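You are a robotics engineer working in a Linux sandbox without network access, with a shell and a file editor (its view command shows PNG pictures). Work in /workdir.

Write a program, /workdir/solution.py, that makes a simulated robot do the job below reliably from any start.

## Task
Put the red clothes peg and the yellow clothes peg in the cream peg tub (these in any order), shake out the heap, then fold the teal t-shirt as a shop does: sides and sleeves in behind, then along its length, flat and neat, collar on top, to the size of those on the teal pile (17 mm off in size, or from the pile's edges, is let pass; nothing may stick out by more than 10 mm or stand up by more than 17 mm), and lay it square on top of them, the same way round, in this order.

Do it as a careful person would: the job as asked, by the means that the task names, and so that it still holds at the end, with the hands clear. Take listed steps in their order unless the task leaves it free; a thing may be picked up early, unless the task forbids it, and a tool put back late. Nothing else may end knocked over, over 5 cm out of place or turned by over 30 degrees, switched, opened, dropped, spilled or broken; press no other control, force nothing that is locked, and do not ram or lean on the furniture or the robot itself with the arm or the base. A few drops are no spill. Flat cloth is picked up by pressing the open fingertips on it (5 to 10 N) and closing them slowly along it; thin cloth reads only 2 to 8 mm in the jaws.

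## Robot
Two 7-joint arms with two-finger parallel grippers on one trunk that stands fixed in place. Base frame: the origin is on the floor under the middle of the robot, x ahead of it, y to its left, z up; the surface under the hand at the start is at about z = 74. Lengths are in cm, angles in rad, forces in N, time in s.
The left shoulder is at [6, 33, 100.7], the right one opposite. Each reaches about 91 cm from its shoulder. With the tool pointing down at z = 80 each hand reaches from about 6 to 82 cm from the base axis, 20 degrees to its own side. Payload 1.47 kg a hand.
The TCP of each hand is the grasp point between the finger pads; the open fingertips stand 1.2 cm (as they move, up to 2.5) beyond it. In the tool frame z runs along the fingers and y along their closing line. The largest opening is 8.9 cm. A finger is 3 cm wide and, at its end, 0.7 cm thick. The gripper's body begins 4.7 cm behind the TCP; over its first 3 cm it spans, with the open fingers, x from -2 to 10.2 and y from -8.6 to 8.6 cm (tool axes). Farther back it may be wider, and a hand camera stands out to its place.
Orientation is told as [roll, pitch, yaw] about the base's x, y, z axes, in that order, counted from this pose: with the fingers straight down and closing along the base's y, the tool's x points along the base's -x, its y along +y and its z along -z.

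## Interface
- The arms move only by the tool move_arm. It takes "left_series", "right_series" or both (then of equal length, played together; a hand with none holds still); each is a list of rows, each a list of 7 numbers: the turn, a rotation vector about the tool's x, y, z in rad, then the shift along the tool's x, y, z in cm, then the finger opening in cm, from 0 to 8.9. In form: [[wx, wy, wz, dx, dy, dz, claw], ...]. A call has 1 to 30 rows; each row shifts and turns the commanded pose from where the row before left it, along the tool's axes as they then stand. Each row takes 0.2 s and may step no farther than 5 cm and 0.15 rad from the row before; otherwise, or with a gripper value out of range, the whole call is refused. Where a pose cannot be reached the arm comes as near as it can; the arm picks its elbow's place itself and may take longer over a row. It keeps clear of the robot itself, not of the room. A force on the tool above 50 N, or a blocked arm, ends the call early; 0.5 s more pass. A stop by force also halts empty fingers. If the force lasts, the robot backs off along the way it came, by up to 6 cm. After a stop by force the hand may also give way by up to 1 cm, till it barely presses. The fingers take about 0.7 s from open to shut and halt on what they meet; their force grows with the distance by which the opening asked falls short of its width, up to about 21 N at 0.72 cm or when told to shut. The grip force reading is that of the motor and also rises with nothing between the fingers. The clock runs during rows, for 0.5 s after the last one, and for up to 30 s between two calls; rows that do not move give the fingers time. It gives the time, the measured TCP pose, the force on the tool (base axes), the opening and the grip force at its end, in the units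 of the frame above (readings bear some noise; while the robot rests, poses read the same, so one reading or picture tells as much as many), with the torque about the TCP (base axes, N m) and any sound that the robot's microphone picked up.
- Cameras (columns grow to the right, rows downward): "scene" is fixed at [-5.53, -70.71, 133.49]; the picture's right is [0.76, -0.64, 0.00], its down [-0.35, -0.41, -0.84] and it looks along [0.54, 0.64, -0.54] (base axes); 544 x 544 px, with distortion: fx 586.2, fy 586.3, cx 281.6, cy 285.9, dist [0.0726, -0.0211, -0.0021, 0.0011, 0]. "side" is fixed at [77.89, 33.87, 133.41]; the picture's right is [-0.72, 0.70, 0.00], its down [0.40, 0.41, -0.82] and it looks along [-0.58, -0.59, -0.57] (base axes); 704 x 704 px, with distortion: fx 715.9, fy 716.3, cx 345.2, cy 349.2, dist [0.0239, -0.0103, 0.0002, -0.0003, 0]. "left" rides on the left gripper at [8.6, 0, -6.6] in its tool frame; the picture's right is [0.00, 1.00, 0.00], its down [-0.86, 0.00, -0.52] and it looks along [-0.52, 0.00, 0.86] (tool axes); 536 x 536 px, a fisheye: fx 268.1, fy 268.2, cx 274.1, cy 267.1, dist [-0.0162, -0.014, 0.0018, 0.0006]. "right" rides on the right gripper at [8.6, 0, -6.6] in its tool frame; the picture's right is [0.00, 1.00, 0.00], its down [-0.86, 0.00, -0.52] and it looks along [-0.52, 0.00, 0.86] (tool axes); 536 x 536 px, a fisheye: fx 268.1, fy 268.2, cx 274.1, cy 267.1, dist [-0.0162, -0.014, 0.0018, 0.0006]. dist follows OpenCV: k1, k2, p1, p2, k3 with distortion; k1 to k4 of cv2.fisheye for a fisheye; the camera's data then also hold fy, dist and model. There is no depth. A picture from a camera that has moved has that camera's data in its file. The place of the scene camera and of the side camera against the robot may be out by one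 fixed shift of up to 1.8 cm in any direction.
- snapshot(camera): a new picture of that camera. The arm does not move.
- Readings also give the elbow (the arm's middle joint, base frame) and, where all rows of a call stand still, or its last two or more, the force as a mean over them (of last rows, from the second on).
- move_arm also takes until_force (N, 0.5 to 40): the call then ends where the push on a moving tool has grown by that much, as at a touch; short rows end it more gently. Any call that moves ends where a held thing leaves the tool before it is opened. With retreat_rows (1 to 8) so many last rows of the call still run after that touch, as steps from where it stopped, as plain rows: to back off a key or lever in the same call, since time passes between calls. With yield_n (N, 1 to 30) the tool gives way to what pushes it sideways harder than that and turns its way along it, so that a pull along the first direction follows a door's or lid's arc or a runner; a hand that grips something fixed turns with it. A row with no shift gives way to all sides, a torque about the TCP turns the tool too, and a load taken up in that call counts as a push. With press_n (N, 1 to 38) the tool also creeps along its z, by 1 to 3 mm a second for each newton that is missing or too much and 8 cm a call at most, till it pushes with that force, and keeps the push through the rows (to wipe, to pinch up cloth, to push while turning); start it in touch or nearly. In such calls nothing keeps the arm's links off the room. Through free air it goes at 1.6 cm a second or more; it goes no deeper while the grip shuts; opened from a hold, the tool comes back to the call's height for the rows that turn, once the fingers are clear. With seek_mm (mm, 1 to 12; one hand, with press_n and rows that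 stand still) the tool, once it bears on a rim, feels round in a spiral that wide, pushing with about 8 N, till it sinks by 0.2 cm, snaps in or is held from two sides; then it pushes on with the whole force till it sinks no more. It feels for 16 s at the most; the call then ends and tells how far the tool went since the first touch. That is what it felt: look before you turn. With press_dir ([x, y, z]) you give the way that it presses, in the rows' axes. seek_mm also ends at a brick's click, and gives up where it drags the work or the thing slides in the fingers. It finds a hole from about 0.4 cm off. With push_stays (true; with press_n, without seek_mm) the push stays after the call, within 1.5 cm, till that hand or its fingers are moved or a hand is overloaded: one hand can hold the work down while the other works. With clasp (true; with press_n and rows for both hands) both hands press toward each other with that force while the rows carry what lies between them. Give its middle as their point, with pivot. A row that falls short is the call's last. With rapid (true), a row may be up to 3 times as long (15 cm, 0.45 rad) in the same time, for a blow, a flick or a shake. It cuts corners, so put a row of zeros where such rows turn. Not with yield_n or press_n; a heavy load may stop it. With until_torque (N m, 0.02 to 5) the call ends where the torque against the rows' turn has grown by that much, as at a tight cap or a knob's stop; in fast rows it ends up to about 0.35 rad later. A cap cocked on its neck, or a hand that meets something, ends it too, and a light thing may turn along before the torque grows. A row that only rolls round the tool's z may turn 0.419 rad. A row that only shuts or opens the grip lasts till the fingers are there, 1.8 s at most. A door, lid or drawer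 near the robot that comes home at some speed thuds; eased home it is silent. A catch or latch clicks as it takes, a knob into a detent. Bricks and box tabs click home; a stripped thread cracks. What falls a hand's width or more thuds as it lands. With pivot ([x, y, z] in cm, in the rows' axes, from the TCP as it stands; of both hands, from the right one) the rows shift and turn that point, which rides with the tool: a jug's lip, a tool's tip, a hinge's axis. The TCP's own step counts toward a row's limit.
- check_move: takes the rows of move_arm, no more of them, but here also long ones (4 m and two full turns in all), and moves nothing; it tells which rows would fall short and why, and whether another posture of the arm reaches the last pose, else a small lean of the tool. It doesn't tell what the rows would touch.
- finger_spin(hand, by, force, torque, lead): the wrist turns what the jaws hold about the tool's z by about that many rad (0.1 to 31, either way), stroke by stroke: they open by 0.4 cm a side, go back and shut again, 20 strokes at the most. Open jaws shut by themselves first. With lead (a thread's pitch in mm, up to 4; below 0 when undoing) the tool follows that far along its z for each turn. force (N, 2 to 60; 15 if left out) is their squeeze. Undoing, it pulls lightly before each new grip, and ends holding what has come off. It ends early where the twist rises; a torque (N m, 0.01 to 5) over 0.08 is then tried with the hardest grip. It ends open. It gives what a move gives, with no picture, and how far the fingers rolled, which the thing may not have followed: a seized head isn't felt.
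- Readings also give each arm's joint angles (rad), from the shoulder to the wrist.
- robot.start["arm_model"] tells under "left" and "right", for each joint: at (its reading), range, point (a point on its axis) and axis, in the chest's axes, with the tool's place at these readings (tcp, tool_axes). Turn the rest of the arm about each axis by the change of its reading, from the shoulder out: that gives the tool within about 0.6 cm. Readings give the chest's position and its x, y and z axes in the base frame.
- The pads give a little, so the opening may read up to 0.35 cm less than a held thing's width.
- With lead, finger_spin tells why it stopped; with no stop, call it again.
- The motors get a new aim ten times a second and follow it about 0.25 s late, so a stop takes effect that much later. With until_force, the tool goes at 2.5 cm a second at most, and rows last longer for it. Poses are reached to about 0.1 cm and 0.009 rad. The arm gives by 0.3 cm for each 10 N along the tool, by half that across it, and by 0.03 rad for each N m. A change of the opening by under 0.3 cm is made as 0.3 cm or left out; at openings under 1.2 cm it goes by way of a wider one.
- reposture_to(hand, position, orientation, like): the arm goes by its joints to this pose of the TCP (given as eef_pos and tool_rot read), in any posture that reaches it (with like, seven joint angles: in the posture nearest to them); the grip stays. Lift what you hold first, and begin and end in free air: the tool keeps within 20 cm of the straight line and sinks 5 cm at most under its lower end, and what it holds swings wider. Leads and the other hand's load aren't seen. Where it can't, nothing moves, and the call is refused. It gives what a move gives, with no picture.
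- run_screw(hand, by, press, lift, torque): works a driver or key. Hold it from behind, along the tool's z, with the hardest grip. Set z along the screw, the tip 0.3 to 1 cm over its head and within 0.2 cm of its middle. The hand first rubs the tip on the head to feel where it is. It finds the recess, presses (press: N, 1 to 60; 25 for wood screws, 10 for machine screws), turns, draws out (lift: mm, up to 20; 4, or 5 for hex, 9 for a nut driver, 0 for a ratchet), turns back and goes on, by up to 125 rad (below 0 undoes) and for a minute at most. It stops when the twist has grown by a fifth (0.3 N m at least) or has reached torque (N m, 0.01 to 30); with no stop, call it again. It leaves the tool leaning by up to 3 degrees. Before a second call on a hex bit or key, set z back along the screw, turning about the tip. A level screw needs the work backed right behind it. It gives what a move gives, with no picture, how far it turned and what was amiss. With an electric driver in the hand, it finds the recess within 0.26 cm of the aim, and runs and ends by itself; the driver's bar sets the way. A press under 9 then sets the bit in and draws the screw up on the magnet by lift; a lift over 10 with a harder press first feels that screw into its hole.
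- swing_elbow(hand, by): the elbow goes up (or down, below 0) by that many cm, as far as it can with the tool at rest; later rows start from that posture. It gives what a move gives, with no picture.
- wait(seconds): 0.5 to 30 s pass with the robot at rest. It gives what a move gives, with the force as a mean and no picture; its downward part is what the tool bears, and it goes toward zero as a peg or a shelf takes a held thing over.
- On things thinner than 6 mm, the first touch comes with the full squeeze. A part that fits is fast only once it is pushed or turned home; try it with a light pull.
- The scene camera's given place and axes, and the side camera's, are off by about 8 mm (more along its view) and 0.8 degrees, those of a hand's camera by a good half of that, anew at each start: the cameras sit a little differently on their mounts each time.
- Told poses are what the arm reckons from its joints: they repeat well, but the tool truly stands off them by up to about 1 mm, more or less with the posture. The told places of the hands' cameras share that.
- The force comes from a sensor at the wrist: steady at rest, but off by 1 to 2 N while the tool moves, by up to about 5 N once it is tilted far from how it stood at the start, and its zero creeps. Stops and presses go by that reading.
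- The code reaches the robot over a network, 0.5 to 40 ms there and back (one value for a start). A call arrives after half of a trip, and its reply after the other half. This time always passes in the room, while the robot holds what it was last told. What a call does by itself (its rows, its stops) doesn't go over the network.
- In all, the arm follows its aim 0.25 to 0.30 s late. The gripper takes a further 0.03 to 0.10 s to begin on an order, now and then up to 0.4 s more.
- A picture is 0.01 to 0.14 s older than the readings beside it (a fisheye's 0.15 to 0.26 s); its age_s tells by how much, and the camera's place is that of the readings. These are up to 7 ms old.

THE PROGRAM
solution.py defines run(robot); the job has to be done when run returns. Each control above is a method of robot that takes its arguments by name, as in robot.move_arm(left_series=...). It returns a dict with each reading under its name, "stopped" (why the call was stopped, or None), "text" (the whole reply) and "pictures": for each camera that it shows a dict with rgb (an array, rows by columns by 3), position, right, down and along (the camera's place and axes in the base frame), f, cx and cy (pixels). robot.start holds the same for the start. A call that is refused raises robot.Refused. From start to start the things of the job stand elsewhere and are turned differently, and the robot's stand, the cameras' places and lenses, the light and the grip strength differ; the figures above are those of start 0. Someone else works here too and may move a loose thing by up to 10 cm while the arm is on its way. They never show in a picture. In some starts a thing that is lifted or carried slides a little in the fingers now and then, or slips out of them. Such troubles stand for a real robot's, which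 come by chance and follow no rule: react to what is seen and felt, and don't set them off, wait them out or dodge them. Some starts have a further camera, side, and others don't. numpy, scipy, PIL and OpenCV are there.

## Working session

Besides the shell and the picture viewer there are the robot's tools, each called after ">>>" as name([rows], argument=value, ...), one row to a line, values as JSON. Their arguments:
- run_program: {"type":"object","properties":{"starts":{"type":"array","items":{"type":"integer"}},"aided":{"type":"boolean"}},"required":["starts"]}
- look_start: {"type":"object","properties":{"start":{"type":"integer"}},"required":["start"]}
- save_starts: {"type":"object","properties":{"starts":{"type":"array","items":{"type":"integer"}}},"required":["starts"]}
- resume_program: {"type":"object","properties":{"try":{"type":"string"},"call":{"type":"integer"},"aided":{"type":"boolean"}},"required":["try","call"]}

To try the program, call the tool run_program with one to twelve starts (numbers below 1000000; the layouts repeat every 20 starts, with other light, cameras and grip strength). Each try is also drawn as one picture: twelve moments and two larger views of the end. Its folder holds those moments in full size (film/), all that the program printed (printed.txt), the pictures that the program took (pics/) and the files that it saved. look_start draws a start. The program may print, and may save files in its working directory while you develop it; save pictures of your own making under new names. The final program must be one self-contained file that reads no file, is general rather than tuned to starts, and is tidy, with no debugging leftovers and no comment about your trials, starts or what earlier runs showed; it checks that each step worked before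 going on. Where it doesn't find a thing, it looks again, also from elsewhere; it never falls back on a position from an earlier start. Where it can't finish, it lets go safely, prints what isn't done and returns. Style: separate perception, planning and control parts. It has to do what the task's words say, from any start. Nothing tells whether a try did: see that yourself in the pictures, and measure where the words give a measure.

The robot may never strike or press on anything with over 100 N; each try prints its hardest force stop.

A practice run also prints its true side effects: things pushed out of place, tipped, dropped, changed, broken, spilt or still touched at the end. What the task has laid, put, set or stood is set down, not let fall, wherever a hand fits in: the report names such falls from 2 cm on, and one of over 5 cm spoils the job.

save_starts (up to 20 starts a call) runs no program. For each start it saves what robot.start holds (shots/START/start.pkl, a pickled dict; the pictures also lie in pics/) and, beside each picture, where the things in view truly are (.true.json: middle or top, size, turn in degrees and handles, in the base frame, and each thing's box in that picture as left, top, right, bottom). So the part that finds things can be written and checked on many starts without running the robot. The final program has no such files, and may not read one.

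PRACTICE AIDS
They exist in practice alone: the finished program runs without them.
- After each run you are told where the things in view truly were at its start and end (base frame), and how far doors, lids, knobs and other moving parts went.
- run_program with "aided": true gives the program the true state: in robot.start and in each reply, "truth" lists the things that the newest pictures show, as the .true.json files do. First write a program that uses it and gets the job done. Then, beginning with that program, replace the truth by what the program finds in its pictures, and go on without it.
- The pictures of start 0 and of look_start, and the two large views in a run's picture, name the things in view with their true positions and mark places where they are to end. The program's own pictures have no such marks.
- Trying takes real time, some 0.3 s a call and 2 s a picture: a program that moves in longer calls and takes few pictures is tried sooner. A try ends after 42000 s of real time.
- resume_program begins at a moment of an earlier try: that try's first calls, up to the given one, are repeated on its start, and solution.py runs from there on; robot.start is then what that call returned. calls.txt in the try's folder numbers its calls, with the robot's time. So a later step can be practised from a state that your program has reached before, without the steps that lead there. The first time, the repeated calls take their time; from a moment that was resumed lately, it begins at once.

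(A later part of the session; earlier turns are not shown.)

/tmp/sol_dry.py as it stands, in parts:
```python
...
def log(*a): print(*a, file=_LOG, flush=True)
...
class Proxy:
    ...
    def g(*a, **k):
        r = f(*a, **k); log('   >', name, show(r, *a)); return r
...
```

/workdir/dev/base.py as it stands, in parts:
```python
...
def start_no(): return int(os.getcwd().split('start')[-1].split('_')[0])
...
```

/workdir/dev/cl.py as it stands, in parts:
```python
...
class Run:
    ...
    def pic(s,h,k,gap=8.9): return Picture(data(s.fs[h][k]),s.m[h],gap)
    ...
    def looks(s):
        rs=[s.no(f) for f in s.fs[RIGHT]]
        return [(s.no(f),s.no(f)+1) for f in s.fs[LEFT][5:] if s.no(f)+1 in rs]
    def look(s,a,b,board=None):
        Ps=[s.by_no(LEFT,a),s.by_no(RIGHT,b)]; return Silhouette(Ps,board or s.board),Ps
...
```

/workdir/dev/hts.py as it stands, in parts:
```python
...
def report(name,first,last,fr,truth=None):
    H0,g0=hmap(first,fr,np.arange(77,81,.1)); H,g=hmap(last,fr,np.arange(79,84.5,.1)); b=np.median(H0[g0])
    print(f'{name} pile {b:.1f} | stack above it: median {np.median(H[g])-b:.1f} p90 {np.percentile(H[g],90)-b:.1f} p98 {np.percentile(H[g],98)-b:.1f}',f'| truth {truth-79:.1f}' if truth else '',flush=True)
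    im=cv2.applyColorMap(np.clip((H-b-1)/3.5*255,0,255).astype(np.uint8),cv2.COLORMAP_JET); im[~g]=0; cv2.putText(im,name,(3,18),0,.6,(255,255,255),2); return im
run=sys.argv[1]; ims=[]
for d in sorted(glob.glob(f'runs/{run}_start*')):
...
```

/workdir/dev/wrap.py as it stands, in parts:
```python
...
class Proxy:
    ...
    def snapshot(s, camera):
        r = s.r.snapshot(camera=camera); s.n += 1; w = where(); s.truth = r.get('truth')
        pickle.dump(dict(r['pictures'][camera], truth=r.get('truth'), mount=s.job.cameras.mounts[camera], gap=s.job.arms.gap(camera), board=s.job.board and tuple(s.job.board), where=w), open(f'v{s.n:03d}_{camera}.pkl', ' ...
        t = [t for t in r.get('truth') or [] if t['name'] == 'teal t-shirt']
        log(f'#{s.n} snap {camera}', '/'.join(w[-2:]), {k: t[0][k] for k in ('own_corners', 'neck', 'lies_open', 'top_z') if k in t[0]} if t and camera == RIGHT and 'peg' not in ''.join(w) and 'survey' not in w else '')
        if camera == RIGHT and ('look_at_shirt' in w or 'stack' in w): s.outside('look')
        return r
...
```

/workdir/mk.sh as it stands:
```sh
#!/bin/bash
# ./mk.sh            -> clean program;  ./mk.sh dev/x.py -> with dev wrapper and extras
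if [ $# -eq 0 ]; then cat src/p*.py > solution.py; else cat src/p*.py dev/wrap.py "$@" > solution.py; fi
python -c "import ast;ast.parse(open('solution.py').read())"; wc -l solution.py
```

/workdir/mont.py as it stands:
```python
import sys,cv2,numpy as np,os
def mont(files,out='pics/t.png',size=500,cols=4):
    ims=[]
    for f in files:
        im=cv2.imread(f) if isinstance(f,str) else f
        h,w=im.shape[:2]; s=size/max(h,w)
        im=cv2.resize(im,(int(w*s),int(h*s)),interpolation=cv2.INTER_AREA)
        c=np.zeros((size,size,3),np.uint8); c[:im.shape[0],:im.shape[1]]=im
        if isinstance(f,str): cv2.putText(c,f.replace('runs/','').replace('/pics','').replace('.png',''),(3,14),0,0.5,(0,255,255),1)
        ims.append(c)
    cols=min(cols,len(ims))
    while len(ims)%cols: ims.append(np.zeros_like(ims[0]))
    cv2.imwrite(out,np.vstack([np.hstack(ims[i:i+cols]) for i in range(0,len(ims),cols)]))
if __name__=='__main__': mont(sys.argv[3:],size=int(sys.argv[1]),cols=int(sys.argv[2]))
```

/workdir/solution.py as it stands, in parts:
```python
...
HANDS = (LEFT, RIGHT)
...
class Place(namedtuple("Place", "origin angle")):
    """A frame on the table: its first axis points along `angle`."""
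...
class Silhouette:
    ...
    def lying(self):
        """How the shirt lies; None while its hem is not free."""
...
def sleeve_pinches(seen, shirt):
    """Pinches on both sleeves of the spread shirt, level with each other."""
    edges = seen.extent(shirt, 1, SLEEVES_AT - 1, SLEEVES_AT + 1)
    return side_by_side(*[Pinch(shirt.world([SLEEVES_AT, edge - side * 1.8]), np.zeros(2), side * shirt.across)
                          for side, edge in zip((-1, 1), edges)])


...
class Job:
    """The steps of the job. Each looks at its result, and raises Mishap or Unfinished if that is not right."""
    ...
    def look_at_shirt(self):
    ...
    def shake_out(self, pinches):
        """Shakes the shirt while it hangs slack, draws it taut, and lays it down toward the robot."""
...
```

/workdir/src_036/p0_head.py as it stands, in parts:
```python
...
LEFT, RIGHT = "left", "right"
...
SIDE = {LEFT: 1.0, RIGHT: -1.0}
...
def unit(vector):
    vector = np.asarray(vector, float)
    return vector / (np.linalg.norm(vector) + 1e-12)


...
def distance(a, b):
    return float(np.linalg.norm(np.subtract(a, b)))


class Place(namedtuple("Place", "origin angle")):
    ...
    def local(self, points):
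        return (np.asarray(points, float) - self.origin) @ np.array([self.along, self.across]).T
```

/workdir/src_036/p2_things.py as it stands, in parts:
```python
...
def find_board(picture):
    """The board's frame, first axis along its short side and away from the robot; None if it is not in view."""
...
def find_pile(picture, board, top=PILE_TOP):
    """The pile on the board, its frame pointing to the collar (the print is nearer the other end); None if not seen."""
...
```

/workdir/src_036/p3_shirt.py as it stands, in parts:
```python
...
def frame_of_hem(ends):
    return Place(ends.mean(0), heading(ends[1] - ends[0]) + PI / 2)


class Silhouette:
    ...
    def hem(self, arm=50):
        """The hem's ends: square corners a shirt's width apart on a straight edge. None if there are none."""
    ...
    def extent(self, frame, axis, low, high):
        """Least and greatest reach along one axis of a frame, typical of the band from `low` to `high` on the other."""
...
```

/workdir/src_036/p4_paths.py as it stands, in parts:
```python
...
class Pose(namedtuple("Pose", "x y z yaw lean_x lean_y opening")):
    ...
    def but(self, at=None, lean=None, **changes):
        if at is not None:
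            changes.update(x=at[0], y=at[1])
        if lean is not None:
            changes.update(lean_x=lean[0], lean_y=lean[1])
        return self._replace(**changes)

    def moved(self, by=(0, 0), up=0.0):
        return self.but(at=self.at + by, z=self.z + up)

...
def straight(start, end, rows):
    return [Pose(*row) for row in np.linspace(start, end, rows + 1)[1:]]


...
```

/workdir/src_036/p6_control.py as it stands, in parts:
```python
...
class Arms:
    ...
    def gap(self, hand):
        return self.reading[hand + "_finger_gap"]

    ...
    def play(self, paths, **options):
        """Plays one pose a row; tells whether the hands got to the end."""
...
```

View /workdir/pics/t.png

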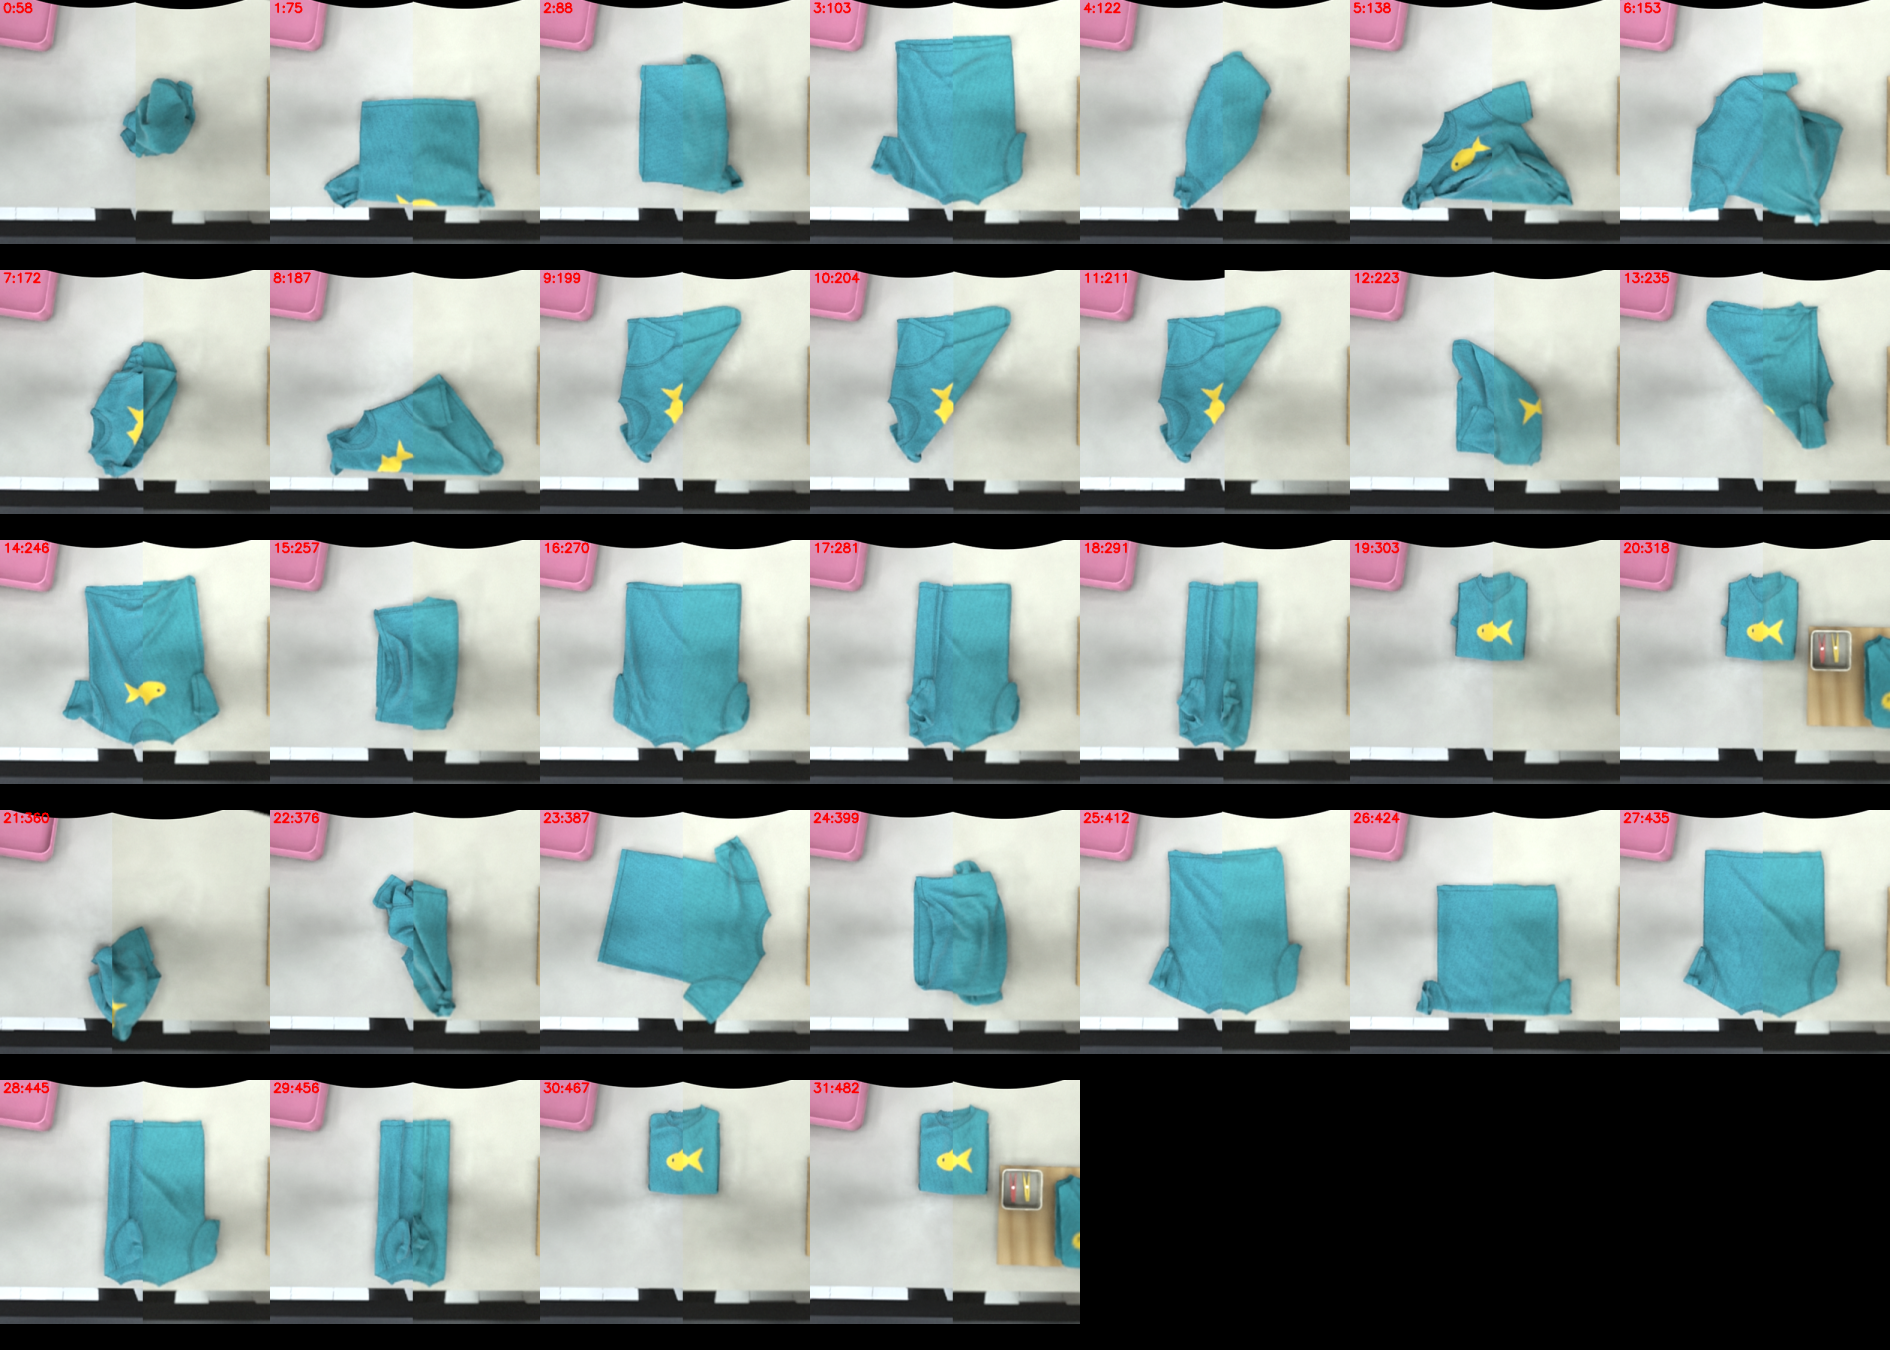

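```bash
cd /workdir; python - <<'E'
import re,glob
for d in sorted(glob.glob('runs/035_start*')):
    L=open(d+'/log.txt').read().split('\n'); kind='heap'; pin=None; prev=None
    for l in L:
        if '> sleeve_pinches' in l: kind='slv'; pin=[float(x) for x in re.findall(r'-?\d+\.\d*',l)]
        if '> end_pinches' in l: kind='end'; pin=None
        if l.startswith('#') and 'shake_out' in l and 'snap' not in l:
            m=re.findall(r'([LR])\[([^\]]*)\] F\[([^\]]*)\] g([\d.]+)',l)
            if 'press_n' in l: g0=[x[3] for x in m]
            if 'until_force=3' in l:
                ys=[float(x[1].split(',')[1]) for x in m]
                print(d[-3:],kind,'flat span',pin and round(pin[1]-pin[3],1),'gaps',g0,'->',[x[3] for x in m],'span',round(ys[0]-ys[1],1),'Fy',[x[2].split(',')[1] for x in m],l.split('until_force=3')[1][:70])
E
```

```text
132 end flat span None gaps ['0.43', '0.6'] -> ['0.43', '0.48'] span 42.6 Fy [' -2.7', ' 2.5']  stopped in row 26 (right hand): the force on the tool changed by as m
132 slv flat span 37.3 gaps ['0.29', '0.41'] -> ['0.29', '0.41'] span 44.0 Fy [' -3.1', ' 2.7']  stopped in row 23 (left hand): the force on the tool changed by as mu
134 end flat span None gaps ['0.48', '0.72'] -> ['0.31', '0.65'] span 42.5 Fy [' -2.6', ' 2.6']  stopped in row 27 (left hand): the force on the tool changed by as mu
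134 slv flat span 37.6 gaps ['0.29', '0.55'] -> ['0.29', '0.53'] span 43.1 Fy [' -2.7', ' 2.2']  stopped in row 21 (right hand): the force on the tool changed by as m
134 slv flat span 34.2 gaps ['0.41', '0.43'] -> ['0.41', '0.43'] span 37.6 Fy [' -2.2', ' 1.6']  stopped in row 13 (right hand): the force on the tool changed by as m
141 end flat span None gaps ['0.68', '0.56'] -> ['0.6', '0.48'] span 43.0 Fy [' -2.3', ' 2.0']  stopped in row 27 (right hand): the force on the tool changed by as m
143 end flat span None gaps ['0.47', '0.68'] -> ['0.43', '0.59'] span 42.9 Fy [' -2.9', ' 2.7']  stopped in row 27 (right hand): the force on the tool changed by as m
143 slv flat span 35.3 gaps ['0.43', '0.43'] -> ['0.4', '0.4'] span 43.5 Fy [' -2.7', ' 2.1']  stopped in row 21 (right hand): the force on the tool changed by as m
143 slv flat span 39.9 gaps ['0.37', '0.53'] -> ['0.31', '0.53'] span 45.1 Fy [' -3.1', ' 2.6']  stopped in row 23 (right hand): the force on the tool changed by as m
145 end flat span None gaps ['0.61', '0.51'] -> ['0.44', '0.48'] span 43.2 Fy [' -2.9', ' 2.7']  stopped in row 27 (right hand): the force on the tool changed by as m
148 end flat span None gaps ['0.48', '0.68'] -> ['0.48', '0.61'] span 41.7 Fy [' -2.5', ' 2.2']  stopped in row 25 (left hand): the force on the tool changed by as mu
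148 slv flat span 37.4 gaps ['0.44', '0.44'] -> ['0.44', '0.44'] span 42.3 Fy [' -2.1', ' 2.4']  stopped in row 20 (left hand): the force on the tool changed by as mu
148 slv flat span 37.8 gaps ['0.41', '0.44'] -> ['0.41', '0.44'] span 42.3 Fy [' -2.2', ' 2.7']  stopped in row 20 (right hand): the force on the tool changed by as m
151 end flat span None gaps ['0.51', '0.61'] -> ['0.48', '0.48'] span 42.3 Fy [' -2.9', ' 2.7']  stopped in row 26 (right hand): the force on the tool changed by as m
151 slv flat span 36.1 gaps ['0.45', '0.32'] -> ['0.45', '0.32'] span 43.4 Fy [' -3.0', ' 2.3']  stopped in row 22 (left hand): the force on the tool changed by as mu
151 slv flat span 39.6 gaps ['0.48', '0.61'] -> ['0.48', '0.45'] span 43.8 Fy [' -2.7', ' 2.0']  stopped in row 22 (left hand): the force on the tool changed by as mu
151 slv flat span 39.6 gaps ['0.45', '0.48'] -> ['0.45', '0.48'] span 43.8 Fy [' -2.9', ' 1.8']  stopped in row 22 (left hand): the force on the tool changed by as mu
152 end flat span None gaps ['0.48', '0.44'] -> ['0.44', '0.4'] span 42.9 Fy [' -2.6', ' 2.5']  stopped in row 27 (left hand): the force on the tool changed by as mu
152 slv flat span 38.1 gaps ['0.48', '0.44'] -> ['0.44', '0.4'] span 44.0 Fy [' -2.5', ' 2.1']  stopped in row 22 (left hand): the force on the tool changed by as mu
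152 slv flat span 40.8 gaps ['0.36', '0.56'] -> ['0.36', '0.48'] span 45.1 Fy [' -2.8', ' 2.7']  stopped in row 23 (left hand): the force on the tool changed by as mu
152 slv flat span 41.2 gaps ['0.52', '0.44'] -> ['0.48', '0.44'] span 45.4 Fy [' -2.4', ' 2.5']  stopped in row 23 (left hand): the force on the tool changed by as mu
152 slv flat span 41.1 gaps ['0.44', '0.44'] -> ['0.4', '0.44'] span 45.9 Fy [' -2.9', ' 3.0']   
153 end flat span None gaps ['0.48', '0.69'] -> ['0.43', '0.6'] span 41.8 Fy [' -2.0', ' 2.4']  stopped in row 26 (left hand): the force on the tool changed by as mu
153 slv flat span 37.9 gaps ['0.52', '0.52'] -> ['0.32', '0.48'] span 42.9 Fy [' -2.0', ' 2.4']  stopped in row 21 (left hand): the force on the tool changed by as mu
153 slv flat span 35.5 gaps ['0.71', '0.52'] -> ['0.69', '0.32'] span 39.3 Fy [' -2.3', ' 2.4']  stopped in row 16 (left hand): the force on the tool changed by as mu
154 end flat span None gaps ['0.36', '0.48'] -> ['0.36', '0.43'] span 41.4 Fy [' -2.7', ' 2.7']  stopped in row 25 (left hand): the force on the tool changed by as mu
154 slv flat span 37.1 gaps ['0.4', '0.53'] -> ['0.4', '0.48'] span 43.1 Fy [' -2.2', ' 2.6']  stopped in row 21 (left hand): the force on the tool changed by as mu
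154 slv flat span 36.5 gaps ['0.48', '0.48'] -> ['0.48', '0.43'] span 41.1 Fy [' -2.7', ' 3.0']  stopped in row 18 (left hand): the force on the tool changed by as mu
171 end flat span None gaps ['0.48', '0.64'] -> ['0.48', '0.36'] span 42.9 Fy [' -2.6', ' 2.5']  stopped in row 27 (right hand): the force on the tool changed by as m
171 slv flat span 37.3 gaps ['0.39', '0.64'] -> ['0.39', '0.39'] span 43.2 Fy [' -2.4', ' 2.4']  stopped in row 21 (left hand): the force on the tool changed by as mu
171 slv flat span 39.3 gaps ['0.56', '0.56'] -> ['0.56', '0.48'] span 43.9 Fy [' -2.5', ' 2.3']  stopped in row 22 (left hand): the force on the tool changed by as mu
171 slv flat span 39.1 gaps ['0.45', '0.67'] -> ['0.45', '0.64'] span 44.1 Fy [' -2.8', ' 2.4']  stopped in row 23 (right hand): the force on the tool changed by as m
171 slv flat span 39.7 gaps ['0.48', '0.45'] -> ['0.48', '0.45'] span 44.0 Fy [' -2.3', ' 2.3']  stopped in row 23 (left hand): the force on the tool changed by as mu
171 slv flat span 39.8 gaps ['0.48', '0.59'] -> ['0.31', '0.39'] span 44.6 Fy [' -1.5', ' 1.3']  stopped in row 23 (left hand): the force on the tool changed by as mu
174 end flat span None gaps ['0.4', '0.48'] -> ['0.4', '0.48'] span 42.2 Fy [' -2.8', ' 2.7']  stopped in row 26 (right hand): the force on the tool changed by as m
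174 slv flat span 37.8 gaps ['0.4', '0.4'] -> ['0.35', '0.4'] span 43.1 Fy [' -2.7', ' 2.6']  stopped in row 21 (right hand): the force on the tool changed by as m
```

```bash
cd /workdir; awk 'NR>=78 && NR<=150' runs/036_start172/calls.txt | awk '{printf "%s:%s:%s  ", $1,$2,substr($4,1,4)}'; echo; ls runs/036_start172/film runs/036_start163/film; sed -n 1,30p dev/e9.py | cut -c1-160
cat > dev/r1.py <<'E'

def main(p):
    job = Job(p); d = '/workdir/runs/036_start%d' % start_no()
    job.cameras.mounts = MOUNTS[start_no()]; job.board = Place(np.array(BOARDS[start_no()][0]), BOARDS[start_no()][1])
    seen = job.look_at_shirt(); lying = seen.lying()
    try: job.shake_out(sleeve_pinches(seen, lying.place))
    except Mishap: return
    job.look_at_shirt().lying()
E
python - <<'E' >> dev/r1.py
exec(open('dev/cl.py').read())
Rs={n:Run('036',n) for n in (163,172)}
print('MOUNTS =',{n:{h:R.m[h].tolist() for h in HANDS} for n,R in Rs.items()})
print('MOUNTS = {n:{h:np.array(v) for h,v in m.items()} for n,m in MOUNTS.items()}')
print('BOARDS =',{n:(R.board.origin.tolist(),float(R.board.angle)) for n,R in Rs.items()})
E
./mk.sh dev/r1.py; tail -3 solution.py | cut -c1-200
```

```text
78:119.2:move  79:121.5:move  80:123.9:move  81:125.2:repo  82:126.9:repo  83:126.9:snap  84:126.9:snap  85:129.2:move  86:130.3:move  87:132.4:move  88:140.2:move  89:142.9:move  90:147.2:move  91:151.6:move  92:153.6:move  93:155.7:move  94:158.4:move  95:162.2:move  96:164.1:move  97:166.8:move  98:166.8:snap  99:166.8:snap  100:168.6:move  101:170.5:move  102:172.7:move  103:179.6:move  104:182.7:move  105:187.0:move  106:192.1:move  107:196.3:move  108:198.3:move  109:200.8:move  110:202.2:repo  111:202.2:snap  112:202.2:snap  113:205.3:move  114:206.4:move  115:208.6:move  116:215.9:move  117:219.4:move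  118:223.7:move  119:227.9:move  120:232.0:move  121:233.9:move  122:236.3:move  123:236.3:snap  124:236.3:snap  125:238.2:move  126:239.3:move  127:241.5:move  128:249.4:move  129:252.4:move  130:256.8:move  131:261.1:move  132:263.0:move  133:265.1:move  134:267.9:move  135:271.6:move  136:274.1:move  137:276.0:move  138:277.5:repo  139:277.5:snap  140:277.5:snap  141:279.9:move  142:281.0:move  143:283.1:move  144:290.4:move  145:293.4:move  146:297.7:move  147:302.8:move  148:306.9:move  149:309.0:move  150:311.4:move  
runs/036_start163/film:
00_0s.png
01_45s.png
02_87s.png
03_149s.png
04_250s.png
05_397s.png
06_548s.png
07_763s.png
08_944s.png
09_1168s.png
10_1373s.png
11_1669s.png

runs/036_start172/film:
00_0s.png
01_34s.png
02_70s.png
03_106s.png
04_162s.png
05_236s.png
06_330s.png
07_454s.png
08_625s.png
09_733s.png
10_858s.png
11_963s.png
def things(b): return {t['name']+('T' if 'fold' in t['name'] and t['centre'][2]>77.3 else ''):t for t in b.r.get('truth',[])}
def tw(a): return np.array([np.cos(a),np.sin(a)])
def run(robot):
    b=Body(robot); sg={L:1,R_:-1}
    b.snap(L); P=b.shirt() or [t for t in robot.snapshot(camera=L)['truth'] if t['name']=='teal t-shirt'][0]
    C=np.array(P['corners'])[:,:2]; far=C[np.argsort(-C[:,0])[:2]]; far=far[np.argsort(-far[:,1])]
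    e=far.mean(0); u0=unit(far[0]-far[1]); v=np.array([-u0[1],u0[0]]); log('edge',far,v)
    c=np.array([43.6,-45.9]); a=0.; d=tw(a); u=tw(a+PI/2); zp=74+0.25+ext(8.9); shift=13.
    b.fast({L:b.pose(L,at=[42,15,105],yaw=1.5*PI),R_:b.pose(R_,at=[*(c-u*20.5),100],yaw=.5*PI)})
    ease(b,{R_:b.pose(R_,z=zp)},6)
    ease(b,{R_:b.pose(R_,at=[*(c+u*(shift-18.4))])},10)
    ease(b,{R_:[b.pose(R_,by=[*(-u*1),0]),b.pose(R_,by=[*(-u*2),18])]},6)
    ease(b,{R_:b.pose(R_,at=[43,-36,108])},6)
    r=robot.snapshot(camera=R_); T=[t for t in r['truth'] if 'folded' in t['name'] and t['centre'][2]>77.3][0]; log(T)
    c=np.array(T['centre'][:2]); a=np.radians(T['yaw'])+PI/2; d=tw(a); u=tw(a+PI/2); half=6.6
    b.fast({R_:b.pose(R_,at=[45,-12,95]),L:b.pose(L,at=[45,8,95])})
    edge_pinch(b,{h:(e+u0*sg[h]*half+v*2.8,v,sg[h]*u0) for h in HANDS},w=5.,floor=74.4,tag='tp')
    ease(b,{h:[b.pose(h,by=[*(v*3),8]),b.pose(h,by=[*(v*10),22]),b.pose(h,by=[*(v*10),28])] for h in HANDS},9)
    b.snap('side','t1')
    def at(h,s_,z,tl,sd,claw=0.,side=None):
        p=b.pose(h,yaw=(1.5 if h==L else 0.5)*PI+a); keep=b.aim[h]; b.aim[h]=p
        q=tip_pose(b,h,[*(c+d*s_+u*sg[h]*half),z],lean(d,tl)+lean(-u*sg[h],sd if h==L else 0.1),claw,side); b.aim[h]=keep; return q
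    ease(b,{h:at(h,13,103,0.5,0.55) for h in HANDS},13)
    b.snap('side','t2');b.snap('scene','t2')
    ease(b,{h:[at(h,13,99.3,0.55,0.55),at(h,3,93,.55,.45),at(h,-6.5,83,.5,.25),at(h,-9.5,80.4,.5,.15)] for h in HANDS},15)
    b.snap('side','t3');b.snap('scene','t3');b.snap(R_,'t3')
    b.play({h:np.array([at(h,-9.5,80.5,.5,.15,2.5,d),at(h,-9.5,80.7,.5,.15,5,d),at(h,-9.5,80.8,.5,.15,5,d),at(h,-9.5,83,.45,.15,5,d),at(h,-9,87,.35,.15,5,d),at(
    b.fast({L:b.pose(L,at=[42,5,105],tilt=[0,0],claw=8.9),R_:b.pose(R_,at=[45,-42,108],tilt=[0,0],claw=8.9)})
    b.snap('side','t4');b.snap('scene','t4');b.snap(R_,'t4')
    log([t for t in robot.snapshot(camera=R_)['truth'] if 'shirt' in t['name']])
1565 solution.py
MOUNTS = {163: {'left': [0.008173878714824756, -0.008298447932256314, 0.01633617819325162, 0.4362504875261106, -0.26907896113740526, 0.27841285919896536], 'right': [-0.00622008501989381, 0.01149239311
MOUNTS = {n:{h:np.array(v) for h,v in m.items()} for n,m in MOUNTS.items()}
BOARDS = {163: ([48.31469043068077, -54.894614645128215], -0.0237053067773534), 172: ([46.6847450675943, -51.83127946313243], -0.0014710072745171216)}
```

```bash
cd /workdir; cat > dev/r2.py <<'E'

def main(p):
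    job = Job(p); A = job.arms
    log({k: v for k, v in p.start.items() if 'gap' in k or 'force' in k or 'pos' in k})
    for h in HANDS: A.aim[h] = A.aim[h].but(opening=0)
    cv2.imwrite('a_right.jpg', p.r.snapshot(camera=RIGHT)['pictures'][RIGHT]['rgb'][..., ::-1]); cv2.imwrite('a_scene.jpg', p.r.snapshot(camera='scene')['pictures']['scene']['rgb'][..., ::-1])
    p.job = None; way = unit(A.aim[LEFT].at - A.aim[RIGHT].at); A0 = dict(A.aim); s0 = distance(A.aim[LEFT].at, A.aim[RIGHT].at)
    for span, rows in [(36, 6), (37.5, 3), (39, 3), (40, 2), (41, 2), (42, 2), (43, 2), (44, 2), (45, 2), (46, 2)]:
        A.play({h: straight(A.aim[h], A0[h].moved(SIDE[h] * way * (span - s0) / 2), rows) for h in HANDS}); log('span', span, A.reading['left_grip_force'], A.reading['right_grip_force'])
        if min(A.gap(h) for h in HANDS) < .09: break
    cv2.imwrite('b_scene.jpg', p.r.snapshot(camera='scene')['pictures']['scene']['rgb'][..., ::-1])
E
./mk.sh dev/r2.py
```

```text
1565 solution.py
```

>>> resume_program(try="036_start172", call=90)

```text
start 172: the program ran to its end; ended at 155 s after 10 calls; force stops 0; side effects: shop shirt is still touched; picture: runs/037_start172/film.png
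truly, at the start (base frame, cm): red clothes peg middle [42.2, -37.5, 75.6], turned -86.0 degrees; peg tub top [53.7, -40.6, 75.2], turned -90.0 degrees; yellow clothes peg middle [39.8, -42.5, 75.6], turned -92.0 degrees; teal t-shirt middle [48.1, -7.3, 77.0], its own corners (two of the hem, then the upper outer ends) [[55.2, -6.5, 74.2], [49.7, -7.1, 74.1], [44.5, 2.9, 74.1], [54.1, -14.8, 74.1]], the middle of its top edge [39.5, -4.6, 74.4], 20% lying open; folded teal t-shirt middle [46.1, -58.7, 77.9], turned -89.0 degrees; folded teal t-shirt middle [47.1, -58.3, 75.8], turned -91.0 degrees; plywood shirt board middle [46.7, -52.0, 74.4], turned -90.0 degrees; cream peg tub middle [53.7, -40.6, 76.8], turned -90.0 degrees
truly, at the end (base frame, cm): red clothes peg middle [54.0, -38.6, 76.0], turned -88.0 degrees; peg tub top [53.7, -40.6, 75.2], turned -90.0 degrees; yellow clothes peg middle [54.3, -41.9, 76.0], turned -86.0 degrees; teal t-shirt middle [40.5, 22.3, 89.2], its own corners (two of the hem, then the upper outer ends) [[35.1, 36.9, 86.8], [40.6, 18.0, 74.4], [34.3, 14.1, 74.2], [41.0, 20.9, 113.9]], the middle of its top edge [37.5, 26.2, 93.7], 16% lying open; cream peg tub middle [53.7, -40.6, 76.8], turned -90.0 degrees
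```

```bash
cd /workdir; cut -c1-330 runs/037_start172/log.txt; python mont.py 500 3 runs/037_start172/a_right.jpg runs/037_start172/a_scene.jpg runs/037_start172/b_scene.jpg
```

```text
{'left_eef_pos': [40.99, 12.97, 115.47], 'left_ft_force': [-0.2, 0.3, 0.0], 'left_finger_gap': 0.33, 'left_grip_force': 20.9, 'right_eef_pos': [40.97, -16.98, 115.46], 'right_ft_force': [0.4, 0.3, -0.2], 'right_finger_gap': 0.48, 'right_grip_force': 2.5, 'chest position': [-0.02, 0.0, 100.71]}
#1 t=148.9 rt=14 n=6 - L[41.0, 16.0, 115.5] F[-0.2, -0.2, 0.1] g0.33 e[3, 33, 130] R[41.0, -20.0, 115.5] F[0.1, 0.7, -0.5] g0.48 e[2, -33, 130]  
span 36 21.1 2.4
#2 t=150.1 rt=9 n=3 - L[41.0, 16.8, 115.5] F[-0.2, -0.2, 0.3] g0.33 e[3, 33, 130] R[41.0, -20.8, 115.5] F[0.2, 0.9, -0.7] g0.48 e[2, -33, 130]  
span 37.5 21.2 2.6
#3 t=151.2 rt=9 n=3 - L[41.0, 17.5, 115.4] F[-0.1, -0.5, 0.1] g0.33 e[3, 33, 130] R[41.0, -21.5, 115.4] F[0.4, 0.8, -0.4] g0.48 e[1, -33, 130]  
span 39 20.4 2.2
#4 t=152.1 rt=7 n=2 - L[41.0, 18.0, 115.5] F[0.1, -1.0, -0.2] g0.33 e[3, 33, 130] R[40.9, -22.0, 115.4] F[0.5, 0.9, -0.3] g0.48 e[1, -33, 130]  
span 40 21.1 2.6
#5 t=153.1 rt=7 n=2 - L[41.0, 18.5, 115.5] F[-0.1, -1.7, -0.2] g0.33 e[2, 33, 130] R[41.0, -22.5, 115.5] F[0.1, 1.8, -0.2] g0.48 e[1, -33, 130]  
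span 41 20.6 2.4
#6 t=154.0 rt=7 n=2 - L[41.0, 18.9, 115.4] F[-0.3, -2.6, -0.3] g0.33 e[2, 33, 130] R[41.0, -23.0, 115.4] F[0.2, 2.4, -0.6] g0.48 e[1, -33, 130]  
span 42 20.9 2.5
#7 t=154.9 rt=7 n=2 - L[41.0, 19.6, 115.5] F[-0.2, 0.2, -0.4] g0.33 e[2, 33, 130] R[40.9, -23.6, 115.4] F[0.4, 0.0, -0.3] g0.0 e[1, -33, 130] stopped in row 2 (right hand): the held thing left the tool; the commanded pose is now the 
span 43 21.1 17.2
END 880
```

View /workdir/pics/t.png

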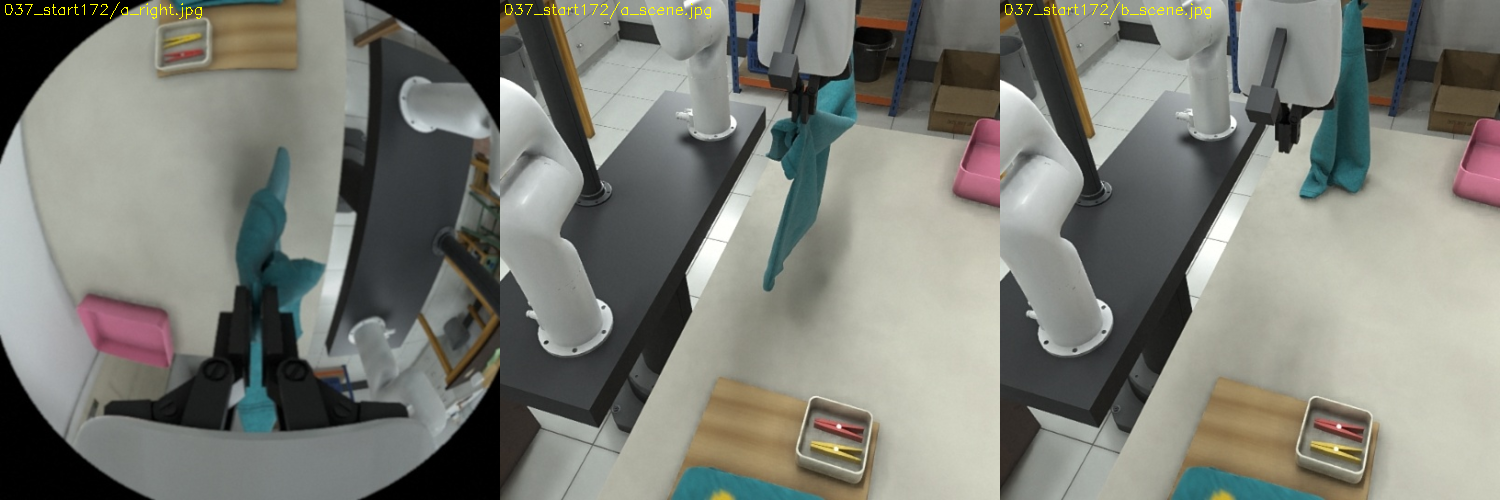

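```bash
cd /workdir
cat > /tmp/a.py <<'E'
src=open('/workdir/dev/hts.py').read().split("run=sys.argv[1]")[0]; exec(src)
ims=[]
for d in sorted(glob.glob('runs/036_start*')):
    n=d.split('start')[1]
    R=Run('036',n); D=[json.load(open(f[:-4]+'.json')) for f in R.fs[RIGHT]]
    tr=[k for k in range(6,len(D)-1) if abs(D[k]['position'][2]-108)<.5 and abs(D[k+1]['position'][2]-108)<.5 and distance(D[k]['position'],D[k+1]['position'])>20 and abs(D[k]['right'][1])<.5]
    k0=[k for k in tr if abs(D[k-1]['position'][2]-112)<.5][-1]; P=R.pic(RIGHT,k0-1); fr=find_pile(P,find_board(P)).place
    k=[k for k in tr if k>k0][0]
    ims.append(report(n,[R.pic(RIGHT,k0),R.pic(RIGHT,k0+1)],[R.pic(RIGHT,k),R.pic(RIGHT,k+1)],fr))
mont(ims,size=300,cols=6)
E
python /tmp/a.py
cat > /tmp/b.py <<'E'
exec(open('/workdir/dev/cl.py').read())
for d in sorted(glob.glob('runs/036_start*')):
    n=d.split('start')[1]; R=Run('036',n); Ss=[]
    for k,(a,b) in enumerate(R.looks()):
        S,_=R.look(a,b); Ss.append(S); hem=S.hem()
        if hem is None: continue
        f=frame_of_hem(hem); w=[]
        for at in (4,8,12,16):
            try: w.append(S.extent(f,1,at-1,at+1))
            except Mishap: w.append([0,0])
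        L=distance(*hem); print(n,k,f'{L:.1f}',' '.join(f'{np.ptp(x)-L:5.1f}' for x in w),'len',f'{f.local(S.outline)[:,0].max():.0f}')
    pickle.dump([(S.outline,S.points.astype(np.float32),S.printed) for S in Ss],open(f'keep/sil036_{n}.pk','wb'))
E
python /tmp/b.py > /tmp/hems.txt; grep -E "^(163|172)" /tmp/hems.txt; grep -vE "^(163|172)" /tmp/hems.txt | awk '{print $6}' | sort -n | head -8 | tr '\n' ' '
```

```text
161 pile 78.8 | stack above it: median 2.5 p90 3.1 p98 3.3 
163 pile 78.2 | stack above it: median 2.8 p90 3.3 p98 3.5 
166 pile 78.7 | stack above it: median 2.7 p90 3.2 p98 4.0 
168 pile 78.9 | stack above it: median 2.7 p90 3.2 p98 3.4 
169 pile 78.3 | stack above it: median 2.7 p90 3.4 p98 3.8 
170 pile 78.8 | stack above it: median 2.8 p90 3.3 p98 5.0 
172 pile 79.3 | stack above it: median 2.6 p90 3.2 p98 3.4 
173 pile 77.8 | stack above it: median 2.9 p90 3.4 p98 3.6 
176 pile 78.3 | stack above it: median 2.8 p90 3.6 p98 3.8 
178 pile 78.3 | stack above it: median 3.1 p90 3.7 p98 3.9 
191 pile 78.3 | stack above it: median 2.5 p90 2.8 p98 2.9 
194 pile 78.3 | stack above it: median 2.8 p90 3.5 p98 3.7 
163 1 30.0   0.9   1.4   1.2   1.5 len 29
163 2 30.3   0.6   1.0   1.7   5.4 len 27
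163 3 29.9   0.5   0.7   1.0   1.2 len 43
163 7 29.5  -1.8  -3.7  -4.5  -4.3 len 36
163 12 27.6   2.6   3.9   3.0   3.5 len 28
163 13 30.1  -1.1  -3.2  -2.6  -2.0 len 38
163 14 29.9   0.8   0.4   1.3   1.0 len 26
163 15 30.6   0.2  -0.2  -0.6  -1.2 len 43
163 24 26.6   1.2   1.1   4.7   4.2 len 38
163 25 27.2   0.6   0.5   3.9   3.5 len 37
163 26 27.2   0.9   0.6   4.1   3.6 len 38
163 27 29.3   0.1  -0.9  -1.8  -2.6 len 41
163 30 31.7  -0.5   3.0   5.6   8.3 len 33
163 33 27.6  -0.0  -0.2  -1.7  -3.4 len 41
163 35 28.2   2.2   2.8   3.2   3.2 len 35
163 36 28.0   2.2   2.4   2.5   2.8 len 41
163 37 29.3   2.0   2.3   2.3   2.4 len 38
163 38 29.3   1.5   1.8   1.9   2.0 len 42
163 39 27.5   4.2   2.4  -1.6  -2.0 len 41
163 45 26.9   1.9   2.1   2.3   2.4 len 42
163 46 32.5   4.8   1.5  -3.5  -5.1 len 23
163 47 32.5   4.8   1.7  -3.4  -4.8 len 24
163 51 30.3   1.2   1.6   1.6   1.1 len 41
163 52 31.3   0.6   0.5   0.3  -0.1 len 34
163 53 31.2   0.7   1.0   1.2   1.2 len 41
163 54 31.5   0.5   0.5   0.6   0.6 len 41
163 55 31.2   0.9   1.2   1.2   1.4 len 41
163 56 30.9   0.9   1.0   1.1   1.3 len 39
163 57 30.8   0.7   0.8   0.8   0.9 len 42
172 1 29.7   1.3   1.8   1.8   1.8 len 28
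172 2 30.6   0.5   1.1   1.5   4.4 len 27
172 3 30.5  -0.0   0.3   0.3   0.6 len 44
172 6 26.5   0.2   0.9   1.3   8.7 len 37
172 8 28.8   0.6  -2.2  -4.4  -6.3 len 38
172 9 30.1  -1.0  -3.9  -5.8  -7.6 len 38
172 10 29.9  -0.7  -3.4  -5.7  -7.3 len 38
172 11 29.9  -0.6  -3.4  -5.5  -7.3 len 38
172 12 29.3   0.0  -1.9  -3.7  -4.8 len 23
172 13 27.7   1.8   1.4  -0.6  -2.7 len 36
172 14 29.2   0.2   0.2   0.6   1.1 len 43
172 15 29.0   1.8   2.7   3.9   5.2 len 22
172 16 30.0   0.6   0.3   0.3   0.0 len 44
172 22 32.9   0.6  -3.9 -11.1 -25.1 len 19
172 23 30.6   0.4   0.8   1.1   1.1 len 43
172 24 29.9  -0.1   0.6   6.8   7.3 len 23
172 25 28.7   1.6   1.7   1.8   2.2 len 43
172 26 31.1   0.6   0.9   0.8   0.9 len 34
172 27 30.3   1.2   1.5   1.7   1.7 len 44
172 28 26.1   4.8   5.6   1.1   0.6 len 43
-0.1 0.1 0.2 0.3 0.3 0.3 0.5 0.5 
```

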